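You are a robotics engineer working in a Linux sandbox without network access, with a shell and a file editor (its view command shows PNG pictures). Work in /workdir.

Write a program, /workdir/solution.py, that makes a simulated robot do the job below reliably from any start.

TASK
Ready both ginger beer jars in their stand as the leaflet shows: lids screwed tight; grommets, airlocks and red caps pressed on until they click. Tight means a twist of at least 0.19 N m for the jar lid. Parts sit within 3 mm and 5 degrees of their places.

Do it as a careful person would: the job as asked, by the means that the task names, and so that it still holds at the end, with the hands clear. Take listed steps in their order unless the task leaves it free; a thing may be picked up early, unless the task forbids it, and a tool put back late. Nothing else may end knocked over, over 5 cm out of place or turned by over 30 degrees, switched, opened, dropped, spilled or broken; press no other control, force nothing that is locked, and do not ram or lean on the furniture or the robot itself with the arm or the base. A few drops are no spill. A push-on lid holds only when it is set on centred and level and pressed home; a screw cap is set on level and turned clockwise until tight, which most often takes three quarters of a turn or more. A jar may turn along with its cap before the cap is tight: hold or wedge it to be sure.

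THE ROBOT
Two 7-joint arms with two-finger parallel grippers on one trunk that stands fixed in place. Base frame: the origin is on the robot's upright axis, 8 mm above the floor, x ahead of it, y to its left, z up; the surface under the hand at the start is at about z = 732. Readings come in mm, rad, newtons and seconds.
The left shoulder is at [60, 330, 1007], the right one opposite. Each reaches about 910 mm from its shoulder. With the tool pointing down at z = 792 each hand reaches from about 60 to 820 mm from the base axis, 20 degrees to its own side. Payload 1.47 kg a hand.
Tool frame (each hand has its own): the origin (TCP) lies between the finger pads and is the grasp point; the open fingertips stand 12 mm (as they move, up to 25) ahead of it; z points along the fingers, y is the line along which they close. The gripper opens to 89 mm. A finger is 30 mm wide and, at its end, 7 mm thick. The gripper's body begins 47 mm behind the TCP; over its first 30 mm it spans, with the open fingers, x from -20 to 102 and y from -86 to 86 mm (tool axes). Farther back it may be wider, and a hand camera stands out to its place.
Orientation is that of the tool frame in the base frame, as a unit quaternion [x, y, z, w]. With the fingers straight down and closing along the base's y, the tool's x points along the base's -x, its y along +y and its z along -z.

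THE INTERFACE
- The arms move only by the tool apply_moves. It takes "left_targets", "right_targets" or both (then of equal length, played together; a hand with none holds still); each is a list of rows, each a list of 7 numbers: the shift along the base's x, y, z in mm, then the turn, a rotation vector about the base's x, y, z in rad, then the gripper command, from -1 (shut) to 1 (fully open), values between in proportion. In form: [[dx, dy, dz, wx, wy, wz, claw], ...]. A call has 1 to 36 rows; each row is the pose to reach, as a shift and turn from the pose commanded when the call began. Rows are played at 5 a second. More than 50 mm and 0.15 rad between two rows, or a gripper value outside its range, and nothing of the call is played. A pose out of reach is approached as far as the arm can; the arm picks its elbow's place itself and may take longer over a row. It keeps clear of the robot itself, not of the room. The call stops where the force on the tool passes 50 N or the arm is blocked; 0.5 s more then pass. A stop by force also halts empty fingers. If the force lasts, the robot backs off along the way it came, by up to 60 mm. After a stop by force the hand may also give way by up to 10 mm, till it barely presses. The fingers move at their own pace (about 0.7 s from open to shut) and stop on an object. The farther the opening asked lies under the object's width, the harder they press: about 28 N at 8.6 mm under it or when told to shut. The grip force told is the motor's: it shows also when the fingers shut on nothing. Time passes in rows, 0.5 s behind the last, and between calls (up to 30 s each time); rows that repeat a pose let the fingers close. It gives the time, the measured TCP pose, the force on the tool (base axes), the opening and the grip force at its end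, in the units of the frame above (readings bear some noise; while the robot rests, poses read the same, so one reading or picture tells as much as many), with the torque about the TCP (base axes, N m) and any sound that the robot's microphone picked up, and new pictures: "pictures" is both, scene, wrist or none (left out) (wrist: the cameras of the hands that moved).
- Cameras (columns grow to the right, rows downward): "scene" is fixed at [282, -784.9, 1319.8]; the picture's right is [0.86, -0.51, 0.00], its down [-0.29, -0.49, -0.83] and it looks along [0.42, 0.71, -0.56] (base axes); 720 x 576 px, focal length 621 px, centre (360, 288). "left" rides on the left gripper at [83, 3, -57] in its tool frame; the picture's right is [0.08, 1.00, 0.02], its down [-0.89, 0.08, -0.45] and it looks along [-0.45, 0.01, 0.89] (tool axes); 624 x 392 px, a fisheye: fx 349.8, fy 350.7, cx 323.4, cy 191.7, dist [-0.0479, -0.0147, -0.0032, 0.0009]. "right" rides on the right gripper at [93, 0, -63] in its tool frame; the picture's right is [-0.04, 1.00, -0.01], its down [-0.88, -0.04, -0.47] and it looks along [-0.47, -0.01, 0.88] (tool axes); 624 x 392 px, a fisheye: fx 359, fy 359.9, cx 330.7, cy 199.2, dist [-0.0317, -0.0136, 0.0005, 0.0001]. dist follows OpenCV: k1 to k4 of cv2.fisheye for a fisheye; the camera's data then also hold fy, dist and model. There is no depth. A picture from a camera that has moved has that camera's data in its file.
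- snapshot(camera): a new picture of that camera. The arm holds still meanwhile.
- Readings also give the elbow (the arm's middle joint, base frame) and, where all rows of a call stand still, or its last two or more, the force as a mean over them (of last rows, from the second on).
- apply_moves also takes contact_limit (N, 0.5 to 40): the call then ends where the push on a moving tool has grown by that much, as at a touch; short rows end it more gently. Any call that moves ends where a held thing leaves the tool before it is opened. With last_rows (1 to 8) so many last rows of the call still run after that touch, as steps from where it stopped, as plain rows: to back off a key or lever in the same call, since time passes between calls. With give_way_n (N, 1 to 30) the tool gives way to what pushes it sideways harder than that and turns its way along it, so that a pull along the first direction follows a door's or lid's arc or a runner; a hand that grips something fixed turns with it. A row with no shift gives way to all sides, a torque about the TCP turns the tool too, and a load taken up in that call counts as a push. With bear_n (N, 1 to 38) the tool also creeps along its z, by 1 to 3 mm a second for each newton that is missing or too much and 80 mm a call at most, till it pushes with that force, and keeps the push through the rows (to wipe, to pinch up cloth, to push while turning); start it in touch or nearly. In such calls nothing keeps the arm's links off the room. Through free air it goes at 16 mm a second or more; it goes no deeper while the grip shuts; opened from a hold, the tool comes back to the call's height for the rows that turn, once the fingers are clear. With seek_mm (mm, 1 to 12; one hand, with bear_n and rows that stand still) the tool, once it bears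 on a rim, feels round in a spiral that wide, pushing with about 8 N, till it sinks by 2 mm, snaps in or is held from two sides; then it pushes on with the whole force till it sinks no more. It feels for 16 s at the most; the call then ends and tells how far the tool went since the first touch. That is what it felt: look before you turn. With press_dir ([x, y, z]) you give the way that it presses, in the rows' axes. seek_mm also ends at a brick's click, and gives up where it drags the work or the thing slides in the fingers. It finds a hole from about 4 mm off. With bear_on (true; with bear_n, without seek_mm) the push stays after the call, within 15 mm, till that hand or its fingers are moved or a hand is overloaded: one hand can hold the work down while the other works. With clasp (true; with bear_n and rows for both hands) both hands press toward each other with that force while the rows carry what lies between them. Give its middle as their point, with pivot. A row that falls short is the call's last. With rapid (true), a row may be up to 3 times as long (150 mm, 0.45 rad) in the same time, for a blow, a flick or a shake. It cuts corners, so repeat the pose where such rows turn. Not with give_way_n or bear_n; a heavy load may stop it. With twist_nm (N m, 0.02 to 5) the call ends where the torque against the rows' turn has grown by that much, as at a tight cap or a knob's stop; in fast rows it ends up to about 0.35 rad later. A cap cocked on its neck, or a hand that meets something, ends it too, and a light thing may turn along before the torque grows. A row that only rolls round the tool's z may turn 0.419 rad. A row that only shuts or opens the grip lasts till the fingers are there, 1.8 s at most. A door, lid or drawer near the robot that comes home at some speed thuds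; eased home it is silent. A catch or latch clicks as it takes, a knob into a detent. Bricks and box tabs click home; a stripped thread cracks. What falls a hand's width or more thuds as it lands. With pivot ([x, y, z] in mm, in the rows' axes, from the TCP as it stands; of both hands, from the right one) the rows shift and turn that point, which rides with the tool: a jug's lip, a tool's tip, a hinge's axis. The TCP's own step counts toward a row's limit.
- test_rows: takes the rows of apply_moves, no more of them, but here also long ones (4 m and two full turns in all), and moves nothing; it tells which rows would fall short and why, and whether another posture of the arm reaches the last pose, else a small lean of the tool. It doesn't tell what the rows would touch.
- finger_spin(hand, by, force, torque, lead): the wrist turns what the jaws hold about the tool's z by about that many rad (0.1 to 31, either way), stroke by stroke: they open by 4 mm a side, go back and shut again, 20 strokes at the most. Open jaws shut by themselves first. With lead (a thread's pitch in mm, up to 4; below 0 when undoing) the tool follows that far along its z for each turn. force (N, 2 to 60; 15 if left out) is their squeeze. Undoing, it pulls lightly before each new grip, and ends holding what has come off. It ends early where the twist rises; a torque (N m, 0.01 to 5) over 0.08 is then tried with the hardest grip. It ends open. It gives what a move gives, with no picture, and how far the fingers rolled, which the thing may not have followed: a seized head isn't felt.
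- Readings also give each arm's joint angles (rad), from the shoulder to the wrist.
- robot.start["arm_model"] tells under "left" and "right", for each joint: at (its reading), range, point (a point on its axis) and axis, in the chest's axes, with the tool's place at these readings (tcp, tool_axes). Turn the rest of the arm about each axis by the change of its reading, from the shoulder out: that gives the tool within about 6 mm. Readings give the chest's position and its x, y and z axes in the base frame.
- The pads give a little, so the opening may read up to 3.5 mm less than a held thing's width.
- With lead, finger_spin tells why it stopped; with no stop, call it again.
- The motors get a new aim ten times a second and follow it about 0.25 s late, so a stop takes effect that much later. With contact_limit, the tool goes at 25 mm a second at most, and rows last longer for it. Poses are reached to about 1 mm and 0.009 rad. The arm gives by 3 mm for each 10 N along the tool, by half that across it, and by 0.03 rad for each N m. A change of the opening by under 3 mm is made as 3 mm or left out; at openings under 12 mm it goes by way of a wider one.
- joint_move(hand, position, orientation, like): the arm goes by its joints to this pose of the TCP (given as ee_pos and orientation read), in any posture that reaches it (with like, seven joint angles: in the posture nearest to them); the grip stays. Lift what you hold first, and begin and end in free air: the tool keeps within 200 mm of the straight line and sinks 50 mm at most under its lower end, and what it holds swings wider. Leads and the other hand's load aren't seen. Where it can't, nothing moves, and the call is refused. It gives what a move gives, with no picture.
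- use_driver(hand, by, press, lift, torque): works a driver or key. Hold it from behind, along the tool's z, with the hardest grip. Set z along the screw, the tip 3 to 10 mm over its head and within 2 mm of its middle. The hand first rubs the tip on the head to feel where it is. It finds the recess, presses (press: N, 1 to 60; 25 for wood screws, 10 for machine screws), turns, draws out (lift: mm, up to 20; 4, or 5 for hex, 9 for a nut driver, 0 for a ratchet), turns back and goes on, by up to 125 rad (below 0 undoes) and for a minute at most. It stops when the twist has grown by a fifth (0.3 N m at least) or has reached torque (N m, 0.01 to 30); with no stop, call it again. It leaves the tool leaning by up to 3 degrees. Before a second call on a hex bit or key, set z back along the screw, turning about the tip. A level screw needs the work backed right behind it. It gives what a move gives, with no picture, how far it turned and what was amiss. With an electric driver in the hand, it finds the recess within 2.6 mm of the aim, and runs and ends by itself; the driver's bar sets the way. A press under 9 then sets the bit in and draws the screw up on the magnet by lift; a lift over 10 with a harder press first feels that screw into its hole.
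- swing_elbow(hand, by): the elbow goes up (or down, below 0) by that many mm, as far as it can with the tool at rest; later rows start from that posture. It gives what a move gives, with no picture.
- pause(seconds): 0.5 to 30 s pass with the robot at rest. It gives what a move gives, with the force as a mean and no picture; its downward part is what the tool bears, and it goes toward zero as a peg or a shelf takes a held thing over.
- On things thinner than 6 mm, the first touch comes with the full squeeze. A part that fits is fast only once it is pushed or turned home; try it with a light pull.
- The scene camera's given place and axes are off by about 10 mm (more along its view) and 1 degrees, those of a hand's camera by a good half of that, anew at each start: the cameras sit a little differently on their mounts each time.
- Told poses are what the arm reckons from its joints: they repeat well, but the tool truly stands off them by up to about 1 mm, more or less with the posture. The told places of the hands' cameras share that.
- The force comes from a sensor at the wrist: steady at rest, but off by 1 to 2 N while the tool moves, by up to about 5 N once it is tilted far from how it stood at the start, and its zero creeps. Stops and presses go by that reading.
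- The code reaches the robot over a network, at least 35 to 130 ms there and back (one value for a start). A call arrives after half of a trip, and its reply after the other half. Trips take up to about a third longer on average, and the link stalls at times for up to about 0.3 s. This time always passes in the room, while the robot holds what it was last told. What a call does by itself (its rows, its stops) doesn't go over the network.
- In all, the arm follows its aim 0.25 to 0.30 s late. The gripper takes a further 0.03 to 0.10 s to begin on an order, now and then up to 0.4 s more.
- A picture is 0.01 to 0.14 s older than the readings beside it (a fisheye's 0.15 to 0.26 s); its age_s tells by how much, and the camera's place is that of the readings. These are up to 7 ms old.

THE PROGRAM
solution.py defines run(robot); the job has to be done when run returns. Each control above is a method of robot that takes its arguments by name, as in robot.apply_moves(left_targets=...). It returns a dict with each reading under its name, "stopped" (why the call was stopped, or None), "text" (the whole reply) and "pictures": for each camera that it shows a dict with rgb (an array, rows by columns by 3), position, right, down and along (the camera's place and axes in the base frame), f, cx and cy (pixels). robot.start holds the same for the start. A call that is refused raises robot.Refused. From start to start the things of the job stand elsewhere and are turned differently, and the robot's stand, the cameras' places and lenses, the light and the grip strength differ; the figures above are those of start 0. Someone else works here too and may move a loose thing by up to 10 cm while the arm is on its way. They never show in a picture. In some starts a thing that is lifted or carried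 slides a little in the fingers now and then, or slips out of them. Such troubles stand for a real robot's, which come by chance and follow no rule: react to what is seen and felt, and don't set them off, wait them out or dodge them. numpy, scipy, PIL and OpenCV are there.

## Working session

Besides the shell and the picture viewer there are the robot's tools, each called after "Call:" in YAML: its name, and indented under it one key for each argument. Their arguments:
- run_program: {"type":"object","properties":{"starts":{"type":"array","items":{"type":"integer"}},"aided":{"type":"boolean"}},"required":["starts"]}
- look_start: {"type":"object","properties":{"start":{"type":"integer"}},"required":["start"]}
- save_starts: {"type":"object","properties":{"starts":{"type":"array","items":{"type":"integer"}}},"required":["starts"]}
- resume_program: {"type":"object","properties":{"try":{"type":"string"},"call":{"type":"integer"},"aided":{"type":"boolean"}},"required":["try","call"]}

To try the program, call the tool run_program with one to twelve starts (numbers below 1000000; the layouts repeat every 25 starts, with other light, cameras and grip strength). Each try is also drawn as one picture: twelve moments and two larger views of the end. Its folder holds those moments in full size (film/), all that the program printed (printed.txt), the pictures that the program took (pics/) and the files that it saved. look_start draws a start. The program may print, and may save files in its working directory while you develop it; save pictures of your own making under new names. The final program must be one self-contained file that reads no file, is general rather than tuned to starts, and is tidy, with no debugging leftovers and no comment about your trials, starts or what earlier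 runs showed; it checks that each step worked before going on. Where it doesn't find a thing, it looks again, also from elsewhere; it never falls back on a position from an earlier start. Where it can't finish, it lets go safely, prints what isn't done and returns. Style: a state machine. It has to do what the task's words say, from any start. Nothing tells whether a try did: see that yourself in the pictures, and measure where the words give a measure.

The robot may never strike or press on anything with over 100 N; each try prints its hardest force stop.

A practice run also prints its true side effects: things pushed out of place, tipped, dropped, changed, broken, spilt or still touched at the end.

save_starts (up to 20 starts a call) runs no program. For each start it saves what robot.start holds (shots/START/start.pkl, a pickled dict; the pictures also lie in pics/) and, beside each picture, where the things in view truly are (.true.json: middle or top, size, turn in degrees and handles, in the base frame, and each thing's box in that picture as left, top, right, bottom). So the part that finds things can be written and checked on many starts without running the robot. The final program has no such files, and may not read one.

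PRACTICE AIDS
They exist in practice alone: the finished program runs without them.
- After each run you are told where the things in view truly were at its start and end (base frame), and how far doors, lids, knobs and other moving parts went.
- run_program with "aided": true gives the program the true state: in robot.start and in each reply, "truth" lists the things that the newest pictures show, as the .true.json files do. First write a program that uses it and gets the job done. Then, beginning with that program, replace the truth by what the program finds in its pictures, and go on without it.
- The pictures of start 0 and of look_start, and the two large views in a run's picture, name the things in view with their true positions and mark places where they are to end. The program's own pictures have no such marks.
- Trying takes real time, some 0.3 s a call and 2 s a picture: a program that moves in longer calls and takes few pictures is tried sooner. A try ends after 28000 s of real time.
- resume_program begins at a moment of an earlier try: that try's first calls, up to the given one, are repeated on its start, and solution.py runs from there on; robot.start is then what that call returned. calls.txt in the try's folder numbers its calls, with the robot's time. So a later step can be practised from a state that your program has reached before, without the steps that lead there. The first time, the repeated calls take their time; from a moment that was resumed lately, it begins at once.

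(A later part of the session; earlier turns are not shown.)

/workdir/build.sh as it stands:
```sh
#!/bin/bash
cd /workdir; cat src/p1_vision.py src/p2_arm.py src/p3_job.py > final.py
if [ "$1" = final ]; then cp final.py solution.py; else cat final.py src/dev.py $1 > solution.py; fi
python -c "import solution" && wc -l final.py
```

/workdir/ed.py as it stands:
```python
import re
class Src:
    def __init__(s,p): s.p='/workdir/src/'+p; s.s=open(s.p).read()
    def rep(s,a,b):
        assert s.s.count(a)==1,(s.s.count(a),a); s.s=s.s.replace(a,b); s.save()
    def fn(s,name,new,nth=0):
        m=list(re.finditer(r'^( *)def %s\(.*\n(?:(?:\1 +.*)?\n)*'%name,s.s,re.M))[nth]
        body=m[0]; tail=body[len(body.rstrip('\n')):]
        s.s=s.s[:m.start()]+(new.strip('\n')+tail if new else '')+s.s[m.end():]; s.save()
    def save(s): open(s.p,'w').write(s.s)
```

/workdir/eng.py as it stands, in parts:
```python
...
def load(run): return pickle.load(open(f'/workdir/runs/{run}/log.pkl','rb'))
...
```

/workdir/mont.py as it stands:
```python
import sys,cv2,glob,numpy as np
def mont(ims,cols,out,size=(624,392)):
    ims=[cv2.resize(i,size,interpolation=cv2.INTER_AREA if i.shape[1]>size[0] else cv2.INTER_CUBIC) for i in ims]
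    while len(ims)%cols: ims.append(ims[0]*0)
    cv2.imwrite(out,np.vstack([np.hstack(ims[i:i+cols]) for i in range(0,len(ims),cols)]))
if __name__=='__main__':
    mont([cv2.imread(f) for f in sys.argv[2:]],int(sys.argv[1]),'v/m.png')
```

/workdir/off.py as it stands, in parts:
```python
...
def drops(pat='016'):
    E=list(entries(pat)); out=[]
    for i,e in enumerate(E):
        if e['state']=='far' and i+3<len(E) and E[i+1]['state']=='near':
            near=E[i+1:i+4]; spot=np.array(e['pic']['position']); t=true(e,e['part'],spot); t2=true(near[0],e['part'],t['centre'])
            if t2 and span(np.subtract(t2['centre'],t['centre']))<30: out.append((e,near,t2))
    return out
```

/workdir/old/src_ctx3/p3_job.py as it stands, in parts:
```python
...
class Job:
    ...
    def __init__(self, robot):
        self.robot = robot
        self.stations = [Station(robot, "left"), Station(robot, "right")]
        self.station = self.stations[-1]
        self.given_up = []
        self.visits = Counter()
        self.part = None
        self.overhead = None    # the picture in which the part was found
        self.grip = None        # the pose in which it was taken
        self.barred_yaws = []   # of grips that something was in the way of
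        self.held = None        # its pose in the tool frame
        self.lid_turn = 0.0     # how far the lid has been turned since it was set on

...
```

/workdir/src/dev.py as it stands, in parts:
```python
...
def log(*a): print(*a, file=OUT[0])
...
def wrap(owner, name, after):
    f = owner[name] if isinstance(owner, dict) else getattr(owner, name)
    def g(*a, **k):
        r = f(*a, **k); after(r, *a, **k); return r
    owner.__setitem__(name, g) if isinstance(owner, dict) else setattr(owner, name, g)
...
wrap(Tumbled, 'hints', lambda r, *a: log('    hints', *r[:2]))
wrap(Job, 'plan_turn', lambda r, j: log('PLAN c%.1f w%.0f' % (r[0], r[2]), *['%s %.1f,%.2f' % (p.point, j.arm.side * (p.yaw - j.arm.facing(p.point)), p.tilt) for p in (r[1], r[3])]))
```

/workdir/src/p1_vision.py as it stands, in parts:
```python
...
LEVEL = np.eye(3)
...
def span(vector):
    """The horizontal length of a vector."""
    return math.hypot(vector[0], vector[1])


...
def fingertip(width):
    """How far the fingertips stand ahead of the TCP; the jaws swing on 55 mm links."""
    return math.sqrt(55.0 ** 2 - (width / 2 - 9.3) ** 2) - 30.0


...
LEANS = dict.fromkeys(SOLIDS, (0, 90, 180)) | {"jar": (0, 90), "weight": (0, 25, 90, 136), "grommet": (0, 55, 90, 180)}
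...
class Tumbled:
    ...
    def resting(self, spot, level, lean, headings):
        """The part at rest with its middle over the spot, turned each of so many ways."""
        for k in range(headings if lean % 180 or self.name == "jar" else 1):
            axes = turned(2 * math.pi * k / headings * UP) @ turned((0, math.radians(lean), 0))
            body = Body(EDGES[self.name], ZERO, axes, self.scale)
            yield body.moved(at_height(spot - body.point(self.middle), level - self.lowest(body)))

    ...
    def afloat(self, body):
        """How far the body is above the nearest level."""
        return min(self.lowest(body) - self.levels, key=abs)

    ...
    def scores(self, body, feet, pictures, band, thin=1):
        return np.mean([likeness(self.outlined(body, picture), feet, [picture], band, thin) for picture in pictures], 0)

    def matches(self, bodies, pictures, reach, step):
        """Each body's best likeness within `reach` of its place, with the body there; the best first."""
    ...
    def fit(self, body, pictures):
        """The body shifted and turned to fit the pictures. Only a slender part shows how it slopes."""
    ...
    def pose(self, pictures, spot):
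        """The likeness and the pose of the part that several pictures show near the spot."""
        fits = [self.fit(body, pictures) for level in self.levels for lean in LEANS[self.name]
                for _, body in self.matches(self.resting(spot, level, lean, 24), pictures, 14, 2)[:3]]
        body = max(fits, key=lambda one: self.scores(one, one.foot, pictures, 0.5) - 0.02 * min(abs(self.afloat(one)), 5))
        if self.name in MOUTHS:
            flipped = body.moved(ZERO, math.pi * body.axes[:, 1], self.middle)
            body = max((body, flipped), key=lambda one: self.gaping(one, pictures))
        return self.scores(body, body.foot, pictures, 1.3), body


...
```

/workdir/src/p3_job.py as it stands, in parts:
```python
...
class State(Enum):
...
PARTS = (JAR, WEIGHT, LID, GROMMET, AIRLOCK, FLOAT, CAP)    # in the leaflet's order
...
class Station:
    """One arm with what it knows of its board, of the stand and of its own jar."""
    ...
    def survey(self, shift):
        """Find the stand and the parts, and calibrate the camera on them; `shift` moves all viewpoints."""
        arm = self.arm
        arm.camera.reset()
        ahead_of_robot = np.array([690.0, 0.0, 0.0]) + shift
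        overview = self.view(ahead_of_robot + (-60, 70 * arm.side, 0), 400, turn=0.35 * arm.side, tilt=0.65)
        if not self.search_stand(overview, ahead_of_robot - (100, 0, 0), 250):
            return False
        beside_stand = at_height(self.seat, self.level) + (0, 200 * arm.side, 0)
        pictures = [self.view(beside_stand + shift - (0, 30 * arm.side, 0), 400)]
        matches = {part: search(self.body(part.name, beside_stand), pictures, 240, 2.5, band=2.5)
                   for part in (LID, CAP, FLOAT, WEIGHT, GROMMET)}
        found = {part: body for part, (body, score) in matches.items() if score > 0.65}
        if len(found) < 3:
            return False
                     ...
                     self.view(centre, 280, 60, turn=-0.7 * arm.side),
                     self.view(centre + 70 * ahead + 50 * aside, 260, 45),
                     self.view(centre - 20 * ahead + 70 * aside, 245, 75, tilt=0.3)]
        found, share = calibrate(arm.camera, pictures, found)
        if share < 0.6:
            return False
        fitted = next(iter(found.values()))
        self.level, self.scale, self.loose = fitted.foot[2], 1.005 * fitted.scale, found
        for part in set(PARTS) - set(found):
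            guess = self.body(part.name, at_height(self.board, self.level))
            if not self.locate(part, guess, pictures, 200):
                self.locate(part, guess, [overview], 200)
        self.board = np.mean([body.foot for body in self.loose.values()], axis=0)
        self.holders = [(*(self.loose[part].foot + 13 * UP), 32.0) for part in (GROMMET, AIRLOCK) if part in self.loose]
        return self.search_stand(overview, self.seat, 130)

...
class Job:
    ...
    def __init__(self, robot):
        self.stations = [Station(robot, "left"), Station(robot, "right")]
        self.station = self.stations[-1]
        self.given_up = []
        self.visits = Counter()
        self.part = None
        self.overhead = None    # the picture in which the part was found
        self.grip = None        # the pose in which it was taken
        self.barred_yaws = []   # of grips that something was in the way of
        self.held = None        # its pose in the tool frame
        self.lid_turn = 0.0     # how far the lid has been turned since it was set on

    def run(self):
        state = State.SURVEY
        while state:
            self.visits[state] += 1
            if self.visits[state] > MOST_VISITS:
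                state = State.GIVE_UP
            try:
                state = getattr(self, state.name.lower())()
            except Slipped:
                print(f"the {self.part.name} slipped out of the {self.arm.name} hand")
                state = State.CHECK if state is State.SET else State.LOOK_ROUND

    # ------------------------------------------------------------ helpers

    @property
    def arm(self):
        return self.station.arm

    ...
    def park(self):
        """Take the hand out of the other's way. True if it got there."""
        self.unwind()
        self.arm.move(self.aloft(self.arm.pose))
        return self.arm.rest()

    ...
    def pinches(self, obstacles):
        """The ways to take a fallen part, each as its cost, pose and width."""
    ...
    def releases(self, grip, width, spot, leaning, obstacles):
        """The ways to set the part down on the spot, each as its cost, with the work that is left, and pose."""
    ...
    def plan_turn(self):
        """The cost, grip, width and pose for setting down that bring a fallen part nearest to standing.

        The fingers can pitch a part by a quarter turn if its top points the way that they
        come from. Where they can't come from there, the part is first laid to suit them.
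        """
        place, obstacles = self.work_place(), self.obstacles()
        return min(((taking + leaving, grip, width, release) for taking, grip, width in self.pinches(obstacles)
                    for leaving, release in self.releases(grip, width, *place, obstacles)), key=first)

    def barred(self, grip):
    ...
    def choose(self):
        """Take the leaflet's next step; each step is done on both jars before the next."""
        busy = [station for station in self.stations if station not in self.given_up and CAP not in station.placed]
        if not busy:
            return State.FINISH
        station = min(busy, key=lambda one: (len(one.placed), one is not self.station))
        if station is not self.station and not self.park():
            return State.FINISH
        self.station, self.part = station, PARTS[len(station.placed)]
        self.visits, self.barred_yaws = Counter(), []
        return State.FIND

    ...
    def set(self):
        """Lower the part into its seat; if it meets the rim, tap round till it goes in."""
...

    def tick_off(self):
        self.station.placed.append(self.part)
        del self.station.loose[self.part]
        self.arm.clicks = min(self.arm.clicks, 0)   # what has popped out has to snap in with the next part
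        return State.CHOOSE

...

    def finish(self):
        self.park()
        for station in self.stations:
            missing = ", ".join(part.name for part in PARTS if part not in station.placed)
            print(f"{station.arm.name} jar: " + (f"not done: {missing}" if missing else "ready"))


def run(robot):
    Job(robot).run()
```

```bash
cd /workdir && cp -r src old/src_ctx6 && python - <<'E'
from ed import *
v=Src('p1_vision.py')
v.fn('grid','''
def grid(centre, reach, step, one_way=LEVEL[0], other_way=LEVEL[1]):
    """A square lattice of points round a centre, as rows by columns by 3."""
    ticks = step * np.arange(-round(reach / step), round(reach / step) + 1)
    return centre + ticks[:, None, None] * one_way + ticks[None, :, None] * other_way
''')
v.rep("return math.sqrt(55.0 ** 2 - (width / 2 - 9.3) ** 2) - 30.0","return math.sqrt(max(0.0, 55.0 ** 2 - (width / 2 - 9.3) ** 2)) - 30.0")
v.rep('''        fits = [self.fit(body, pictures) for level in self.levels for lean in LEANS[self.name]
                for _, body in self.matches(self.resting(spot, level, lean, 24), pictures, 14, 2)[:3]]
        body = max(fits, key=lambda one: self.scores(one, one.foot, pictures, 0.5) - 0.02 * min(abs(self.afloat(one)), 5))
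''','''        def merit(one):
            return self.scores(one, one.foot, pictures, 0.5) - 0.02 * min(abs(self.afloat(one)), 5)

        guesses = [guess for level in self.levels for lean in LEANS[self.name]
                   for _, guess in self.matches(self.resting(spot, level, lean, 24), pictures, 14, 2)[:3]]
        body = max((self.fit(guess, pictures) for guess in guesses), key=merit)
''')
j=Src('p3_job.py')
j.rep("for part in set(PARTS) - set(found):","for part in [part for part in PARTS if part not in found]:")
j.rep('''        return min(((taking + leaving, grip, width, release) for taking, grip, width in self.pinches(obstacles)
                    for leaving, release in self.releases(grip, width, *place, obstacles)), key=first)
''','''        plans = [(taking + leaving, grip, width, release) for taking, grip, width in self.pinches(obstacles)
                 for leaving, release in self.releases(grip, width, *place, obstacles)]
        return min((plan for plan in plans if plan[0] < 12), key=first, default=None)
''')
j.rep('''        """The cost, grip, width and pose for setting down that bring a fallen part nearest to standing.
''','''        """The cost, grip, width and pose for setting down that bring a fallen part nearest to standing, or None.
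''')
j.rep('''        arm = self.arm
        cost, grip, width, release = self.plan_turn()
        if cost > 12:
            return State.GIVE_UP
''','''        arm, plan = self.arm, self.plan_turn()
        if not plan:
            return State.GIVE_UP
        _, grip, width, release = plan
''')
j.rep('''        self.stations = [Station(robot, "left"), Station(robot, "right")]
''','''        self.robot = robot
        self.stations = [Station(robot, "left"), Station(robot, "right")]
''')
j.rep('''                state = State.CHECK if state is State.SET else State.LOOK_ROUND
''','''                state = State.CHECK if state is State.SET else State.LOOK_ROUND
            except self.robot.Refused as refusal:
                print(f"the robot refused a move of the {self.arm.name} hand: {refusal}")
                state = State.FINISH if state in (State.CHOOSE, State.GIVE_UP) else State.GIVE_UP
''')
j.fn('finish','''
    def finish(self):
        """Take the hand clear and tell how far each jar has come."""
        if self.part:
            with suppress(self.robot.Refused):
                self.park()
        for station in self.stations:
            missing = ", ".join(part.name for part in PARTS if part not in station.placed)
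            print(f"{station.arm.name} jar: " + (f"not done: {missing}" if missing else "ready"))
''')
j.rep("if station is not self.station and not self.park():","if self.part and station is not self.station and not self.park():")
j.rep("state = State.FINISH if state in (State.CHOOSE, State.GIVE_UP) else State.GIVE_UP","state = State.FINISH if state in (State.SURVEY, State.CHOOSE, State.GIVE_UP) else State.GIVE_UP")
j.rep('''    def tick_off(self):
''','''    def tick_off(self):
        """Note the part as done."""
''')
d=Src('dev.py')
d.rep("wrap(Job, 'plan_turn', lambda r, j: log(","wrap(Job, 'plan_turn', lambda r, j: r and log(")
E
./build.sh final; awk 'length>120{print FILENAME": "FNR": "length}' solution.py; python - <<'E'
import ast,re
s=open('/workdir/solution.py').read(); t=ast.parse(s)
names=set()
for n in ast.walk(t):
    if isinstance(n,(ast.FunctionDef,ast.ClassDef)): names.add(n.name)
    if isinstance(n,ast.alias): names.add(n.asname or n.name)
for n in t.body:
    if isinstance(n,ast.Assign): names|={x.id for x in n.targets if isinstance(x,ast.Name)}
print([n for n in names if len(re.findall(r'\b%s\b'%n,s))<2])
for f in ast.walk(t):
    if isinstance(f,ast.FunctionDef):
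        st={x.id for x in ast.walk(f) if isinstance(x,ast.Name) and isinstance(x.ctx,ast.Store)}|{a.arg for a in f.args.args}; ld={x.id for x in ast.walk(f) if isinstance(x,ast.Name) and isinstance(x.ctx,ast.Load)}
        if st-ld-{'_','self'}: print(f.name,st-ld)
E
grep -n -i -E "truth|open\(|trial|debug|start [0-9]" solution.py
```

```text
1615 final.py
['carry', 'choose', 'tick_off', 'give_up', 'check', 'finish', 'grasp', 'turn_up', 'screw', 'press', 'find', 'look_round']
351:    """For each trial foot, how well (0 to 1) the body's edges show in the pictures."""
382:        trial = body.moved(ZERO, yaw * UP)
383:        scores = likeness(trial, feet, pictures, band, thin)
386:            best = replace(trial, foot=feet[index]), float(scores[index])
439:    def misses(trial):
441:                for (body, picture), (local, found, normal, _) in zip(arrange(trial), marks)]
```

```bash
cd /workdir && sed -i 's/\btrial\b/candidate/g' src/p1_vision.py && ./build.sh final && awk 'length>120' solution.py
```

```text
1615 final.py
```

Call:
run_program:
  starts: [1007,2033,3059,4085,5111,6137,7163,8189,9215,10241,11267,12293]

```text
start 1007: the program ran to its end; ended at 902 s after 605 calls; force stops 0; side effects: none; picture: runs/026_start1007/film.png
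truly, at the start (base frame, mm): jar stand middle [757.0, -62.0, 763.0], turned -123.0 degrees; starter jar middle [750.0, 143.0, 806.0], turned -80.0 degrees; glass weight middle [686.0, 150.0, 764.0], turned -40.0 degrees; airlock float middle [702.0, 192.0, 768.0], turned 148.0 degrees; starter jar middle [773.0, -260.0, 806.0], turned 142.0 degrees; glass weight middle [678.0, -236.0, 764.0], turned -61.0 degrees; airlock float middle [650.0, -290.0, 768.0], turned 35.0 degrees; jar lid middle [598.0, 136.0, 762.0], turned -94.0 degrees; grommet middle [624.0, 205.0, 761.0], turned -99.0 degrees; airlock middle [765.0, 246.0, 786.0], turned -68.0 degrees; dust cap middle [693.0, 290.0, 760.0], turned 147.0 degrees; jar lid middle [590.0, -198.0, 762.0], turned 159.0 degrees; grommet middle [573.0, -278.0, 761.0], turned 28.0 degrees; airlock middle [741.0, -324.0, 786.0], turned 128.0 degrees; dust cap middle [670.0, -354.0, 760.0], turned 124.0 degrees; parts board middle [694.0, 210.0, 755.0], turned -93.0 degrees
truly, at the end (base frame, mm): jar stand middle [757.0, -62.0, 763.0], turned -123.0 degrees; starter jar middle [784.0, -20.0, 810.0], turned -125.0 degrees; starter jar middle [730.0, -103.0, 810.0], turned 145.0 degrees; jar lid middle [784.0, -20.0, 857.0], turned 99.0 degrees; airlock middle [784.0, -20.0, 892.0], turned -87.0 degrees; dust cap middle [784.0, -20.0, 921.0], turned 120.0 degrees; jar lid middle [730.0, -103.0, 857.0], turned -3.0 degrees; grommet middle [730.0, -103.0, 866.0], turned 85.0 degrees; airlock middle [730.0, -103.0, 892.0], turned 147.0 degrees; dust cap middle [730.0, -103.0, 921.0], turned 148.0 degrees; parts board middle [673.0, -290.0, 755.0], turned -98.0 degrees; parts board middle [694.0, 210.0, 755.0], turned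 -93.0 degrees
left jar: ready
right jar: ready

start 2033: the program ran to its end; ended at 867 s after 545 calls; force stops 0; side effects: none; picture: runs/026_start2033/film.png
truly, at the start (base frame, mm): jar stand middle [707.0, 66.0, 769.0], turned -90.0 degrees; starter jar middle [725.0, 274.0, 816.0], turned -71.0 degrees; glass weight middle [647.0, 252.0, 771.0], turned 104.0 degrees; airlock float middle [648.0, 340.0, 775.0], turned 60.0 degrees; starter jar middle [784.0, -94.0, 816.0], turned 39.0 degrees; glass weight middle [687.0, -87.0, 771.0], turned 60.0 degrees; airlock float middle [704.0, -207.0, 775.0], turned -116.0 degrees; jar lid middle [527.0, 254.0, 768.0], turned 76.0 degrees; grommet middle [532.0, 363.0, 768.0], turned 137.0 degrees; airlock middle [713.0, 338.0, 795.0], turned 82.0 degrees; dust cap middle [660.0, 402.0, 766.0], turned -33.0 degrees; jar lid middle [589.0, -100.0, 768.0], turned -88.0 degrees; grommet middle [599.0, -181.0, 768.0], turned -38.0 degrees; airlock middle [771.0, -227.0, 795.0], turned -36.0 degrees; dust cap middle [716.0, -285.0, 766.0], turned 109.0 degrees; parts board middle [631.0, 328.0, 762.0], turned -90.0 degrees
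truly, at the end (base frame, mm): jar stand middle [707.0, 66.0, 769.0], turned -90.0 degrees; starter jar middle [707.0, 119.0, 820.0], turned -92.0 degrees; glass weight middle [706.0, 119.0, 859.0], turned 90.0 degrees; airlock float middle [707.0, 120.0, 924.0], turned 42.0 degrees; starter jar middle [707.0, 13.0, 820.0], turned 88.0 degrees; glass weight middle [708.0, 13.0, 859.0], turned 70.0 degrees; airlock float middle [706.0, 13.0, 924.0], turned -100.0 degrees; jar lid middle [707.0, 119.0, 872.0], turned -102.0 degrees; grommet middle [707.0, 119.0, 882.0], turned 168.0 degrees; airlock middle [707.0, 119.0, 910.0], turned 63.0 degrees; dust cap middle [707.0, 119.0, 942.0], turned -58.0 degrees; jar lid middle [707.0, 13.0, 872.0], turned 104.0 degrees; grommet middle [707.0, 13.0, 882.0], turned -91.0 degrees; airlock middle [707.0, 13.0, 910.0], turned -12.0 degrees; dust cap middle [707.0, 13.0, 942.0], turned 132.0 degrees; parts board middle [631.0, 328.0, 762.0], turned -90.0 degrees
left jar: ready
right jar: ready

start 3059: the program ran to its end; ended at 964 s after 613 calls; force stops 0; side effects: none; picture: runs/026_start3059/film.png
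truly, at the start (base frame, mm): jar stand middle [744.0, 130.0, 755.0], turned -85.0 degrees; starter jar middle [717.0, 309.0, 801.0], turned 52.0 degrees; glass weight middle [621.0, 299.0, 757.0], turned 174.0 degrees; airlock float middle [644.0, 341.0, 761.0], turned 141.0 degrees; starter jar middle [789.0, -53.0, 801.0], turned 34.0 degrees; glass weight middle [721.0, -87.0, 757.0], turned 127.0 degrees; airlock float middle [728.0, -139.0, 761.0], turned 140.0 degrees; jar lid middle [517.0, 286.0, 755.0], turned -152.0 degrees; grommet middle [556.0, 363.0, 754.0], turned -20.0 degrees; airlock middle [728.0, 375.0, 780.0], turned 96.0 degrees; dust cap middle [646.0, 431.0, 753.0], turned 162.0 degrees; jar lid middle [617.0, -78.0, 755.0], turned 143.0 degrees; grommet middle [644.0, -184.0, 754.0], turned -3.0 degrees; airlock middle [830.0, -120.0, 780.0], turned 25.0 degrees; dust cap middle [789.0, -199.0, 753.0], turned 132.0 degrees; parts board middle [629.0, 363.0, 748.0], turned -88.0 degrees
truly, at the end (base frame, mm): jar stand middle [744.0, 131.0, 755.0], turned -85.0 degrees; starter jar middle [739.0, 181.0, 804.0], turned 3.0 degrees; starter jar middle [748.0, 80.0, 804.0], turned 3.0 degrees; airlock float middle [748.0, 79.0, 904.0], turned 154.0 degrees; jar lid middle [739.0, 181.0, 854.0], turned -8.0 degrees; grommet middle [739.0, 181.0, 863.0], turned 11.0 degrees; airlock middle [739.0, 181.0, 890.0], turned 81.0 degrees; dust cap middle [739.0, 181.0, 921.0], turned 120.0 degrees; jar lid middle [748.0, 80.0, 854.0], turned -69.0 degrees; grommet middle [748.0, 80.0, 863.0], turned 13.0 degrees; airlock middle [748.0, 80.0, 890.0], turned 46.0 degrees; dust cap middle [748.0, 80.0, 920.0], turned 152.0 degrees; parts board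 middle [629.0, 363.0, 748.0], turned -88.0 degrees
left jar: ready
right jar: ready

start 4085: the program ran to its end; ended at 932 s after 596 calls; force stops 0; side effects: none; picture: runs/026_start4085/film.png
truly, at the start (base frame, mm): jar stand middle [676.0, 91.0, 756.0], turned -75.0 degrees; starter jar middle [723.0, 287.0, 799.0], turned -179.0 degrees; glass weight middle [647.0, 247.0, 758.0], turned 119.0 degrees; airlock float middle [616.0, 332.0, 761.0], turned -80.0 degrees; starter jar middle [738.0, -88.0, 799.0], turned -63.0 degrees; glass weight middle [670.0, -107.0, 758.0], turned 96.0 degrees; airlock float middle [678.0, -147.0, 761.0], turned 104.0 degrees; jar lid middle [562.0, 250.0, 755.0], turned -87.0 degrees; grommet middle [541.0, 297.0, 754.0], turned -92.0 degrees; airlock middle [696.0, 384.0, 779.0], turned 6.0 degrees; dust cap middle [617.0, 423.0, 753.0], turned -54.0 degrees; jar lid middle [580.0, -113.0, 755.0], turned 44.0 degrees; grommet middle [592.0, -173.0, 754.0], turned -10.0 degrees; airlock middle [764.0, -183.0, 779.0], turned 31.0 degrees; dust cap middle [704.0, -209.0, 753.0], turned -65.0 degrees; parts board middle [684.0, -152.0, 749.0], turned -78.0 degrees
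truly, at the end (base frame, mm): jar stand middle [675.0, 91.0, 756.0], turned -75.0 degrees; starter jar middle [663.0, 139.0, 803.0], turned -167.0 degrees; airlock float middle [662.0, 139.0, 900.0], turned -96.0 degrees; starter jar middle [688.0, 43.0, 803.0], turned -77.0 degrees; glass weight middle [687.0, 43.0, 839.0], turned 110.0 degrees; airlock float middle [686.0, 43.0, 900.0], turned 117.0 degrees; jar lid middle [663.0, 139.0, 851.0], turned 92.0 degrees; grommet middle [663.0, 139.0, 860.0], turned -41.0 degrees; airlock middle [663.0, 139.0, 886.0], turned -18.0 degrees; dust cap middle [663.0, 139.0, 916.0], turned -81.0 degrees; jar lid middle [688.0, 43.0, 851.0], turned -150.0 degrees; grommet middle [688.0, 43.0, 860.0], turned 44.0 degrees; airlock middle [688.0, 43.0, 886.0], turned 49.0 degrees; dust cap middle [688.0, 43.0, 916.0], turned -45.0 degrees; parts board middle [620.0, 320.0, 749.0], turned -79.0 degrees; parts board middle [684.0, -152.0, 749.0], turned -78.0 degrees
left jar: ready
right jar: ready

start 5111: the program ran to its end; ended at 961 s after 605 calls; force stops 0; side effects: none; picture: runs/026_start5111/film.png
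truly, at the start (base frame, mm): jar stand middle [674.0, 88.0, 766.0], turned -79.0 degrees; starter jar middle [761.0, 300.0, 813.0], turned 57.0 degrees; glass weight middle [674.0, 253.0, 768.0], turned 144.0 degrees; airlock float middle [662.0, 328.0, 772.0], turned -111.0 degrees; starter jar middle [806.0, -49.0, 813.0], turned -44.0 degrees; glass weight middle [725.0, -60.0, 768.0], turned -30.0 degrees; airlock float middle [767.0, -175.0, 772.0], turned -59.0 degrees; jar lid middle [574.0, 253.0, 765.0], turned -132.0 degrees; grommet middle [558.0, 331.0, 765.0], turned 115.0 degrees; airlock middle [723.0, 397.0, 791.0], turned -132.0 degrees; dust cap middle [671.0, 407.0, 763.0], turned -15.0 degrees; jar lid middle [641.0, -125.0, 765.0], turned 176.0 degrees; grommet middle [666.0, -197.0, 765.0], turned 60.0 degrees; airlock middle [859.0, -122.0, 791.0], turned -45.0 degrees; dust cap middle [775.0, -227.0, 763.0], turned 177.0 degrees; parts board middle [653.0, 343.0, 759.0], turned -82.0 degrees
truly, at the end (base frame, mm): jar stand middle [674.0, 88.0, 766.0], turned -79.0 degrees; starter jar middle [664.0, 139.0, 817.0], turned 10.0 degrees; starter jar middle [684.0, 36.0, 817.0], turned -81.0 degrees; airlock float middle [684.0, 36.0, 919.0], turned -42.0 degrees; jar lid middle [664.0, 139.0, 867.0], turned -44.0 degrees; grommet middle [664.0, 139.0, 877.0], turned 50.0 degrees; airlock middle [664.0, 139.0, 905.0], turned -154.0 degrees; dust cap middle [664.0, 139.0, 936.0], turned -40.0 degrees; jar lid middle [684.0, 36.0, 867.0], turned -74.0 degrees; grommet middle [684.0, 36.0, 877.0], turned 45.0 degrees; airlock middle [684.0, 36.0, 905.0], turned -29.0 degrees; dust cap middle [684.0, 36.0, 936.0], turned -161.0 degrees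; parts board middle [653.0, 343.0, 759.0], turned -82.0 degrees
the jar slipped out of the left hand
left jar: ready
right jar: ready

start 6137: the program ran to its end; ended at 801 s after 543 calls; force stops 0; side effects: none; picture: runs/026_start6137/film.png
truly, at the start (base frame, mm): jar stand middle [693.0, -73.0, 767.0], turned -99.0 degrees; starter jar middle [756.0, 125.0, 813.0], turned -25.0 degrees; glass weight middle [684.0, 100.0, 769.0], turned 153.0 degrees; airlock float middle [707.0, 215.0, 773.0], turned 23.0 degrees; starter jar middle [727.0, -279.0, 813.0], turned 158.0 degrees; glass weight middle [653.0, -228.0, 769.0], turned 138.0 degrees; airlock float middle [645.0, -313.0, 773.0], turned 166.0 degrees; jar lid middle [607.0, 127.0, 766.0], turned 171.0 degrees; grommet middle [609.0, 230.0, 765.0], turned -119.0 degrees; airlock middle [791.0, 234.0, 792.0], turned -166.0 degrees; dust cap middle [730.0, 255.0, 764.0], turned 79.0 degrees; jar lid middle [585.0, -214.0, 766.0], turned 75.0 degrees; grommet middle [532.0, -322.0, 765.0], turned -79.0 degrees; airlock middle [715.0, -349.0, 792.0], turned -151.0 degrees; dust cap middle [633.0, -413.0, 764.0], turned 90.0 degrees; parts board middle [693.0, 205.0, 759.0], turned -97.0 degrees
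truly, at the end (base frame, mm): jar stand middle [693.0, -73.0, 767.0], turned -99.0 degrees; starter jar middle [701.0, -20.0, 817.0], turned -11.0 degrees; glass weight middle [701.0, -19.0, 856.0], turned 141.0 degrees; airlock float middle [701.0, -20.0, 920.0], turned 2.0 degrees; starter jar middle [685.0, -125.0, 817.0], turned 169.0 degrees; glass weight middle [685.0, -124.0, 856.0], turned 140.0 degrees; airlock float middle [684.0, -125.0, 920.0], turned -179.0 degrees; jar lid middle [701.0, -20.0, 868.0], turned 26.0 degrees; grommet middle [701.0, -20.0, 878.0], turned -140.0 degrees; airlock middle [701.0, -20.0, 906.0], turned 172.0 degrees; dust cap middle [701.0, -20.0, 937.0], turned 56.0 degrees; jar lid middle [685.0, -125.0, 868.0], turned -39.0 degrees; grommet middle [685.0, -125.0, 878.0], turned -57.0 degrees; airlock middle [685.0, -125.0, 906.0], turned -131.0 degrees; dust cap middle [685.0, -125.0, 937.0], turned 117.0 degrees; parts board middle [646.0, -317.0, 759.0], turned -99.0 degrees
left jar: ready
right jar: ready

start 7163: the program ran to its end; ended at 805 s after 532 calls; force stops 0; side effects: none; picture: runs/026_start7163/film.png
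truly, at the start (base frame, mm): jar stand middle [683.0, -147.0, 749.0], turned -108.0 degrees; starter jar middle [799.0, 31.0, 793.0], turned -154.0 degrees; glass weight middle [715.0, 50.0, 751.0], turned 48.0 degrees; airlock float middle [716.0, 98.0, 755.0], turned -139.0 degrees; starter jar middle [720.0, -341.0, 793.0], turned 10.0 degrees; glass weight middle [629.0, -308.0, 751.0], turned -130.0 degrees; airlock float middle [604.0, -405.0, 755.0], turned 65.0 degrees; jar lid middle [612.0, 63.0, 748.0], turned -80.0 degrees; grommet middle [637.0, 161.0, 747.0], turned 0.0 degrees; airlock middle [797.0, 99.0, 773.0], turned -42.0 degrees; dust cap middle [724.0, 175.0, 746.0], turned 61.0 degrees; jar lid middle [530.0, -289.0, 748.0], turned -155.0 degrees; grommet middle [489.0, -380.0, 747.0], turned -35.0 degrees; airlock middle [653.0, -458.0, 773.0], turned 103.0 degrees; dust cap middle [559.0, -463.0, 746.0], turned 157.0 degrees; parts board middle [595.0, -388.0, 742.0], turned -111.0 degrees
truly, at the end (base frame, mm): jar stand middle [683.0, -147.0, 749.0], turned -108.0 degrees; starter jar middle [698.0, -99.0, 797.0], turned 161.0 degrees; glass weight middle [696.0, -99.0, 834.0], turned 34.0 degrees; starter jar middle [667.0, -195.0, 797.0], turned -20.0 degrees; glass weight middle [667.0, -194.0, 834.0], turned -120.0 degrees; airlock float middle [666.0, -194.0, 895.0], turned 85.0 degrees; jar lid middle [698.0, -99.0, 846.0], turned 86.0 degrees; grommet middle [698.0, -99.0, 855.0], turned 34.0 degrees; airlock middle [698.0, -99.0, 882.0], turned -58.0 degrees; dust cap middle [698.0, -99.0, 911.0], turned 41.0 degrees; jar lid middle [667.0, -195.0, 846.0], turned 30.0 degrees; grommet middle [667.0, -195.0, 855.0],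 turned -23.0 degrees; airlock middle [667.0, -195.0, 882.0], turned 128.0 degrees; dust cap middle [667.0, -195.0, 911.0], turned -176.0 degrees; parts board middle [595.0, -388.0, 742.0], turned -111.0 degrees
left jar: ready
right jar: ready

start 8189: the program ran to its end; ended at 774 s after 511 calls; force stops 0; side effects: none; picture: runs/026_start8189/film.png
truly, at the start (base frame, mm): jar stand middle [657.0, -132.0, 759.0], turned -110.0 degrees; starter jar middle [791.0, 50.0, 803.0], turned -135.0 degrees; glass weight middle [706.0, 73.0, 761.0], turned 158.0 degrees; airlock float middle [728.0, 146.0, 765.0], turned 51.0 degrees; starter jar middle [703.0, -325.0, 803.0], turned -116.0 degrees; glass weight middle [632.0, -316.0, 761.0], turned -2.0 degrees; airlock float middle [624.0, -387.0, 765.0], turned 131.0 degrees; jar lid middle [647.0, 107.0, 758.0], turned 166.0 degrees; grommet middle [644.0, 167.0, 758.0], turned 126.0 degrees; airlock middle [829.0, 151.0, 783.0], turned 162.0 degrees; dust cap middle [766.0, 200.0, 756.0], turned 121.0 degrees; jar lid middle [558.0, -311.0, 758.0], turned 31.0 degrees; grommet middle [532.0, -377.0, 758.0], turned -122.0 degrees; airlock middle [724.0, -389.0, 783.0], turned 155.0 degrees; dust cap middle [648.0, -426.0, 756.0], turned -173.0 degrees; parts board middle [636.0, -370.0, 752.0], turned -97.0 degrees
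truly, at the end (base frame, mm): jar stand middle [657.0, -132.0, 759.0], turned -110.0 degrees; starter jar middle [674.0, -85.0, 807.0], turned -112.0 degrees; glass weight middle [675.0, -85.0, 844.0], turned 144.0 degrees; airlock float middle [674.0, -84.0, 904.0], turned 32.0 degrees; starter jar middle [640.0, -178.0, 807.0], turned -112.0 degrees; glass weight middle [639.0, -178.0, 844.0], turned 11.0 degrees; airlock float middle [640.0, -178.0, 904.0], turned 152.0 degrees; jar lid middle [674.0, -85.0, 855.0], turned 55.0 degrees; grommet middle [674.0, -85.0, 864.0], turned 95.0 degrees; airlock middle [674.0, -85.0, 891.0], turned 141.0 degrees; dust cap middle [674.0, -85.0, 921.0], turned 97.0 degrees; jar lid middle [640.0, -178.0, 855.0], turned -67.0 degrees; grommet middle [640.0, -178.0, 864.0], turned -103.0 degrees; airlock middle [640.0, -178.0, 891.0], turned 176.0 degrees; dust cap middle [640.0, -178.0, 921.0], turned -150.0 degrees; parts board middle [636.0, -370.0, 752.0], turned -97.0 degrees
left jar: ready
right jar: ready

start 9215: the program ran to its end; ended at 890 s after 566 calls; force stops 0; side effects: none; picture: runs/026_start9215/film.png
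truly, at the start (base frame, mm): jar stand middle [692.0, -12.0, 754.0], turned -79.0 degrees; starter jar middle [730.0, 185.0, 799.0], turned 6.0 degrees; glass weight middle [647.0, 197.0, 756.0], turned 42.0 degrees; airlock float middle [699.0, 288.0, 760.0], turned 54.0 degrees; starter jar middle [764.0, -198.0, 799.0], turned 81.0 degrees; glass weight middle [687.0, -195.0, 756.0], turned -145.0 degrees; airlock float middle [688.0, -273.0, 760.0], turned 163.0 degrees; jar lid middle [553.0, 232.0, 753.0], turned 73.0 degrees; grommet middle [592.0, 315.0, 753.0], turned 150.0 degrees; airlock middle [761.0, 270.0, 779.0], turned 159.0 degrees; dust cap middle [722.0, 349.0, 752.0], turned -120.0 degrees; jar lid middle [616.0, -189.0, 753.0], turned -5.0 degrees; grommet middle [587.0, -285.0, 753.0], turned -23.0 degrees; airlock middle [769.0, -306.0, 779.0], turned -75.0 degrees; dust cap middle [713.0, -310.0, 752.0], turned -26.0 degrees; parts board middle [679.0, 265.0, 747.0], turned -105.0 degrees
truly, at the end (base frame, mm): jar stand middle [692.0, -12.0, 754.0], turned -79.0 degrees; starter jar middle [682.0, 38.0, 803.0], turned 9.0 degrees; glass weight middle [681.0, 38.0, 840.0], turned 27.0 degrees; airlock float middle [681.0, 38.0, 903.0], turned 32.0 degrees; starter jar middle [702.0, -62.0, 803.0], turned 99.0 degrees; glass weight middle [702.0, -64.0, 840.0], turned -130.0 degrees; jar lid middle [682.0, 38.0, 852.0], turned 140.0 degrees; grommet middle [682.0, 38.0, 862.0], turned 171.0 degrees; airlock middle [682.0, 38.0, 889.0], turned 139.0 degrees; dust cap middle [682.0, 38.0, 919.0], turned -146.0 degrees; jar lid middle [702.0, -62.0, 852.0], turned 84.0 degrees; grommet middle [702.0, -62.0, 862.0], turned -16.0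 degrees; airlock middle [702.0, -62.0, 889.0], turned -54.0 degrees; dust cap middle [702.0, -62.0, 919.0], turned -5.0 degrees; parts board middle [679.0, 265.0, 747.0], turned -105.0 degrees; parts board middle [693.0, -256.0, 747.0], turned -92.0 degrees
left jar: ready
right jar: ready

start 10241: the program ran to its end; ended at 1287 s after 675 calls; force stops 0; side effects: none; picture: runs/026_start10241/film.png
truly, at the start (base frame, mm): jar stand middle [656.0, 93.0, 762.0], turned -92.0 degrees; starter jar middle [704.0, 283.0, 806.0], turned -174.0 degrees; glass weight middle [638.0, 256.0, 764.0], turned 119.0 degrees; airlock float middle [617.0, 328.0, 768.0], turned -38.0 degrees; starter jar middle [774.0, -60.0, 806.0], turned 82.0 degrees; glass weight middle [680.0, -77.0, 764.0], turned -126.0 degrees; airlock float middle [742.0, -148.0, 768.0], turned -156.0 degrees; jar lid middle [526.0, 291.0, 761.0], turned -40.0 degrees; grommet middle [534.0, 366.0, 761.0], turned -144.0 degrees; airlock middle [729.0, 369.0, 786.0], turned 78.0 degrees; dust cap middle [621.0, 441.0, 759.0], turned 44.0 degrees; jar lid middle [635.0, -139.0, 761.0], turned -109.0 degrees; grommet middle [661.0, -186.0, 761.0], turned -161.0 degrees; airlock middle [800.0, -120.0, 786.0], turned -43.0 degrees; dust cap middle [766.0, -226.0, 759.0], turned -84.0 degrees; parts board middle [730.0, -140.0, 755.0], turned -66.0 degrees
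truly, at the end (base frame, mm): jar stand middle [656.0, 93.0, 762.0], turned -92.0 degrees; starter jar middle [658.0, 142.0, 810.0], turned 176.0 degrees; starter jar middle [653.0, 43.0, 810.0], turned 87.0 degrees; glass weight middle [653.0, 44.0, 846.0], turned -115.0 degrees; jar lid middle [658.0, 142.0, 858.0], turned 158.0 degrees; grommet middle [658.0, 142.0, 867.0], turned -85.0 degrees; airlock middle [658.0, 142.0, 894.0], turned 55.0 degrees; dust cap middle [658.0, 142.0, 923.0], turned 17.0 degrees; jar lid middle [653.0, 43.0, 858.0], turned 145.0 degrees; grommet middle [653.0, 43.0, 867.0], turned -147.0 degrees; airlock middle [653.0, 43.0, 894.0], turned 21.0 degrees; dust cap middle [653.0, 43.0, 923.0], turned -62.0 degrees; parts board middle [622.0, 343.0, 755.0], turned -83.0 degrees
the airlock slipped out of the right hand
the airlock slipped out of the right hand
the float slipped out of the right hand
left jar: ready
right jar: ready

start 11267: the program ran to its end; ended at 805 s after 546 calls; force stops 0; side effects: none; picture: runs/026_start11267/film.png
truly, at the start (base frame, mm): jar stand middle [711.0, -142.0, 761.0], turned -88.0 degrees; starter jar middle [798.0, 65.0, 805.0], turned 86.0 degrees; glass weight middle [733.0, 60.0, 763.0], turned -96.0 degrees; airlock float middle [703.0, 115.0, 766.0], turned -163.0 degrees; starter jar middle [749.0, -299.0, 805.0], turned 52.0 degrees; glass weight middle [642.0, -321.0, 763.0], turned 64.0 degrees; airlock float middle [636.0, -367.0, 766.0], turned 43.0 degrees; jar lid middle [649.0, 24.0, 760.0], turned -108.0 degrees; grommet middle [618.0, 111.0, 759.0], turned 72.0 degrees; airlock middle [803.0, 143.0, 785.0], turned 33.0 degrees; dust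 cap middle [732.0, 189.0, 758.0], turned 86.0 degrees; jar lid middle [553.0, -336.0, 760.0], turned 107.0 degrees; grommet middle [544.0, -390.0, 759.0], turned 70.0 degrees; airlock middle [711.0, -404.0, 785.0], turned 67.0 degrees; dust cap middle [677.0, -439.0, 758.0], turned 45.0 degrees; parts board middle [647.0, -379.0, 754.0], turned -89.0 degrees
truly, at the end (base frame, mm): jar stand middle [711.0, -142.0, 761.0], turned -88.0 degrees; starter jar middle [709.0, -92.0, 809.0], turned 90.0 degrees; glass weight middle [708.0, -92.0, 845.0], turned -111.0 degrees; airlock float middle [708.0, -92.0, 905.0], turned -179.0 degrees; starter jar middle [713.0, -192.0, 809.0], turned 92.0 degrees; glass weight middle [712.0, -192.0, 845.0], turned 73.0 degrees; airlock float middle [713.0, -193.0, 906.0], turned 60.0 degrees; jar lid middle [709.0, -92.0, 856.0], turned 161.0 degrees; grommet middle [709.0, -92.0, 866.0], turned 54.0 degrees; airlock middle [709.0, -92.0, 892.0], turned 14.0 degrees; dust cap middle [709.0, -92.0, 922.0], turned 65.0 degrees; jar lid middle [713.0, -192.0, 857.0], turned 16.0 degrees; grommet middle [713.0, -192.0, 866.0], turned 88.0 degrees; airlock middle [713.0, -192.0, 892.0], turned 81.0 degrees; dust cap middle [713.0, -192.0, 922.0], turned 65.0 degrees; parts board middle [647.0, -379.0, 754.0], turned -89.0 degrees
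left jar: ready
right jar: ready

start 12293: the program ran to its end; ended at 844 s after 533 calls; force stops 0; side effects: none; picture: runs/026_start12293/film.png
truly, at the start (base frame, mm): jar stand middle [645.0, -202.0, 758.0], turned -102.0 degrees; starter jar middle [778.0, -60.0, 802.0], turned -106.0 degrees; glass weight middle [706.0, 23.0, 760.0], turned 140.0 degrees; airlock float middle [726.0, 67.0, 764.0], turned -154.0 degrees; starter jar middle [646.0, -396.0, 802.0], turned 143.0 degrees; glass weight middle [575.0, -336.0, 760.0], turned 48.0 degrees; airlock float middle [571.0, -457.0, 764.0], turned 127.0 degrees; jar lid middle [627.0, 77.0, 757.0], turned 31.0 degrees; grommet middle [659.0, 118.0, 756.0], turned -140.0 degrees; airlock middle [818.0, 28.0, 782.0], turned 124.0 degrees; dust cap middle [769.0, 134.0, 755.0], turned -105.0 degrees; jar lid middle [515.0, -353.0, 757.0], turned -10.0 degrees; grommet middle [494.0, -407.0, 756.0], turned -74.0 degrees; airlock middle [633.0, -478.0, 782.0], turned 162.0 degrees; dust cap middle [566.0, -519.0, 755.0], turned -52.0 degrees; parts board middle [568.0, -431.0, 751.0], turned -104.0 degrees
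truly, at the end (base frame, mm): jar stand middle [645.0, -202.0, 758.0], turned -102.0 degrees; starter jar middle [656.0, -154.0, 805.0], turned -104.0 degrees; glass weight middle [657.0, -155.0, 842.0], turned 127.0 degrees; airlock float middle [655.0, -154.0, 902.0], turned -172.0 degrees; starter jar middle [635.0, -250.0, 805.0], turned 166.0 degrees; airlock float middle [635.0, -250.0, 902.0], turned 155.0 degrees; jar lid middle [656.0, -154.0, 853.0], turned -135.0 degrees; grommet middle [656.0, -154.0, 862.0], turned 149.0 degrees; airlock middle [656.0, -154.0, 889.0], turned 107.0 degrees; dust cap middle [656.0, -154.0, 918.0], turned -128.0 degrees; jar lid middle [635.0, -250.0, 853.0], turned -136.0 degrees; grommet middle [635.0, -250.0, 862.0], turned -114.0 degrees; airlock middle [635.0, -250.0, 889.0], turned -176.0 degrees; dust cap middle [635.0, -250.0, 918.0], turned -24.0 degrees; parts board middle [568.0, -431.0, 751.0], turned -104.0 degrees
left jar: ready
right jar: ready
```

```bash
cd /workdir && cmp solution.py final.py && echo same && ls runs/026_start10241 runs/026_start10241/film && ls runs/026_start10241/pics | tail -5 && head -c 900 runs/026_start10241/calls.txt && tail -n 3 runs/026_start10241/calls.txt | cut -c1-400
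```

```text
same
runs/026_start10241:
calls.txt
film
film.png
pics
printed.txt
solution.py

runs/026_start10241/film:
00_0s.png
01_42s.png
02_96s.png
03_141s.png
04_198s.png
05_303s.png
06_416s.png
07_644s.png
08_758s.png
09_895s.png
10_1109s.png
11_1287s.png
712_left.png
715_left.json
715_left.png
722_left.json
722_left.png
1 0.9 s swing_elbow
2 4.3 s joint_move
3 5.2 s apply_moves
4 8.9 s joint_move
5 9.8 s apply_moves
6 12.8 s apply_moves
7 13.0 s snapshot
8 18.7 s apply_moves
9 18.9 s snapshot
10 21.1 s apply_moves
11 21.3 s snapshot
12 24.0 s apply_moves
13 24.1 s snapshot
14 26.4 s apply_moves
15 26.6 s snapshot
16 28.2 s apply_moves
17 28.4 s snapshot
18 34.3 s apply_moves
19 37.4 s apply_moves
20 37.5 s snapshot
21 42.1 s apply_moves
22 42.2 s snapshot
23 44.6 s apply_moves
24 44.8 s snapshot
25 47.3 s apply_moves
26 47.4 s snapshot
27 49.7 s apply_moves
28 49.8 s snapshot
29 51.7 s apply_moves
30 51.9 s snapshot
31 58.9 s apply_moves
32 62.6 s apply_moves
33 62.7 s snapshot
34 64.4 s apply_moves
35 65.6 s apply_moves
36 65.8 s snapshot
37 68.9 s apply_moves
38 70.2 s apply_moves
39 70.3 s snapshot
40 72.0 s apply_moves
41 74.9 s apply_moves
42 75.0 s snapshot
43 77.8 s apply_moves
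44 83.2 s apply_mo673 1282.5 s apply_moves
674 1283.5 s apply_moves
675 1287.0 s apply_moves
```

View /workdir/runs/026_start10241/film.png

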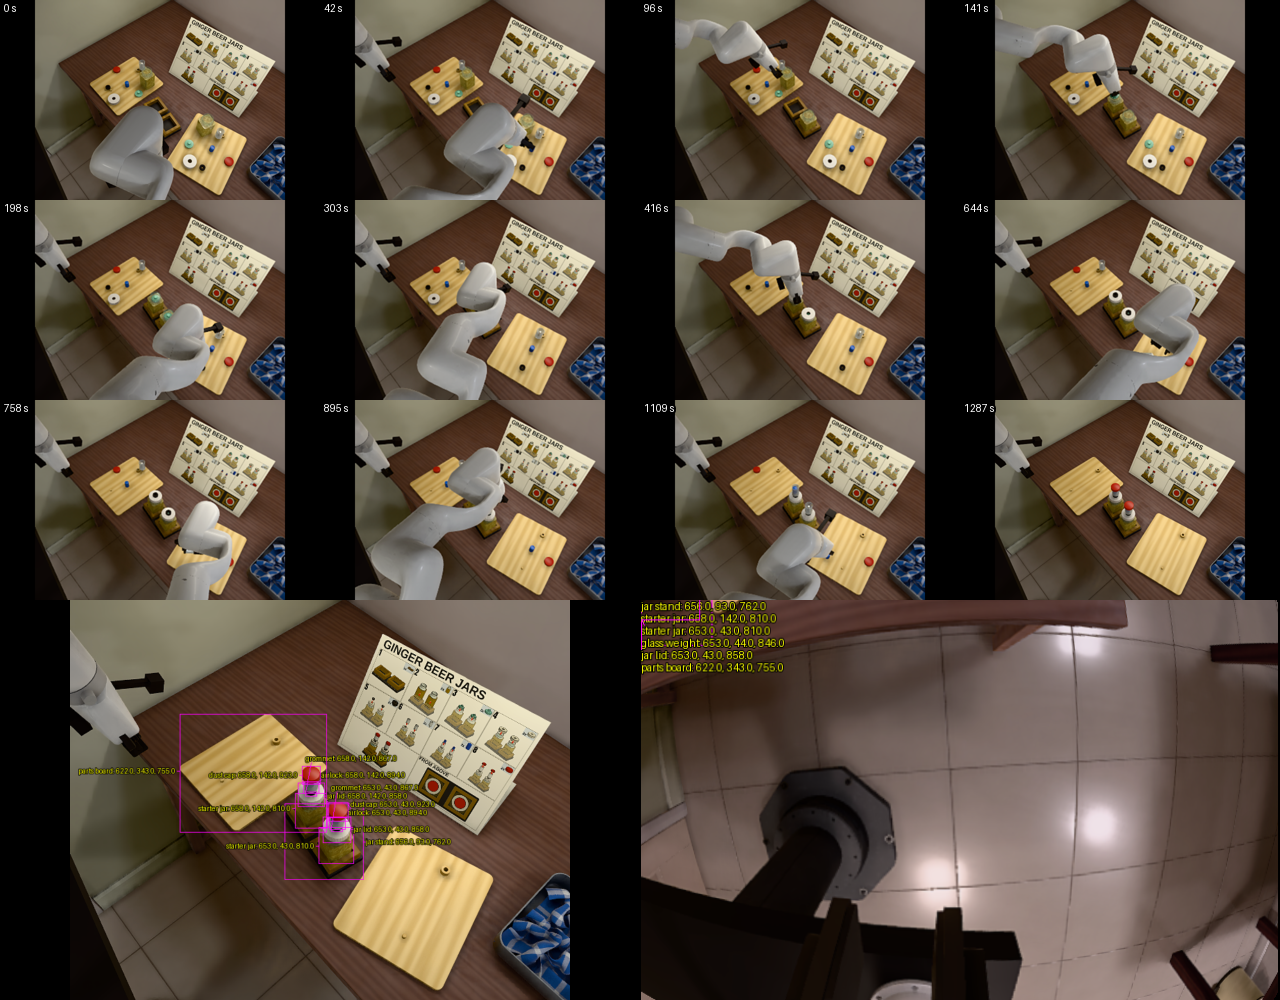

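```bash
cd /workdir && cat > d7.py <<'E'
from off import *
import json
J={1007:[(784,-20,810),(730,-103,810),921],2033:[(707,119,820),(707,13,820),942],3059:[(739,181,804),(748,80,804),920.5],4085:[(663,139,803),(688,43,803),916],
5111:[(664,139,817),(684,36,817),936],6137:[(701,-20,817),(685,-125,817),937],7163:[(698,-99,797),(667,-195,797),911],8189:[(674,-85,807),(640,-178,807),921],
9215:[(682,38,803),(702,-62,803),919],10241:[(658,142,810),(653,43,810),923],11267:[(709,-92,809),(713,-192,809),922],12293:[(656,-154,805),(635,-250,805),918]}
def proj(c,p):
    r=(np.array(p)-c['position'])@np.column_stack([c['right'],c['down'],c['along']]); o=math.hypot(*r[:2]); a=math.atan2(o,r[2]); k=c['dist']
    return r[:2]/o*a*(1+k[0]*a**2+k[1]*a**4)*c['f']+(c['cx'],c['cy'])
ims=[];ends=[]
for s,(L,R,cap) in J.items():
    d=f'runs/026_start{s}'; e=cv2.imread(sorted(glob.glob(d+'/film/*'))[-1]); e=cv2.resize(e,(400,320)); cv2.putText(e,str(s),(3,16),0,.6,(0,255,255),1); ends.append(e)
    for name,h in (('weight',36),('float',116)):
        for hand,j in (('left',L),('right',R)):
            p=np.array(j)+(0,0,h*(cap-j[2])/118.3); best=None
            for f in sorted(glob.glob(f'{d}/pics/*_{hand}.png')):
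                c=json.load(open(f[:-3]+'json')); off=np.array(c['position'])-p
                if span(off)>75 or not 60<off[2]<230: continue
                u=proj(c,p).round().astype(int)
                if not(80<u[0]<540 and 80<u[1]<312): continue
                im=cv2.imread(f); b,g,r=im[u[1]-12:u[1]+12,u[0]-12:u[0]+12].reshape(-1,3).mean(0)
                if (g>1.15*r and g>.9*b) if name=='weight' else b>1.6*r: best=im[u[1]-80:u[1]+80,u[0]-80:u[0]+80].copy()
            if best is None: best=np.zeros((160,160,3),np.uint8); print('none',s,hand,name)
            cv2.putText(best,f'{s} {hand[0]}',(3,12),0,.45,(0,255,255),1); ims.append(best)
mont(ims,8,'v/m.png',(180,180)); mont(ends,4,'v/ends.png',(400,320))
E
python d7.py; cat runs/026*/printed.txt | sort | uniq -c
```

```text
none 11267 left float
     12 left jar: ready
     12 right jar: ready
      2 the airlock slipped out of the right hand
      1 the float slipped out of the right hand
      1 the jar slipped out of the left hand
```

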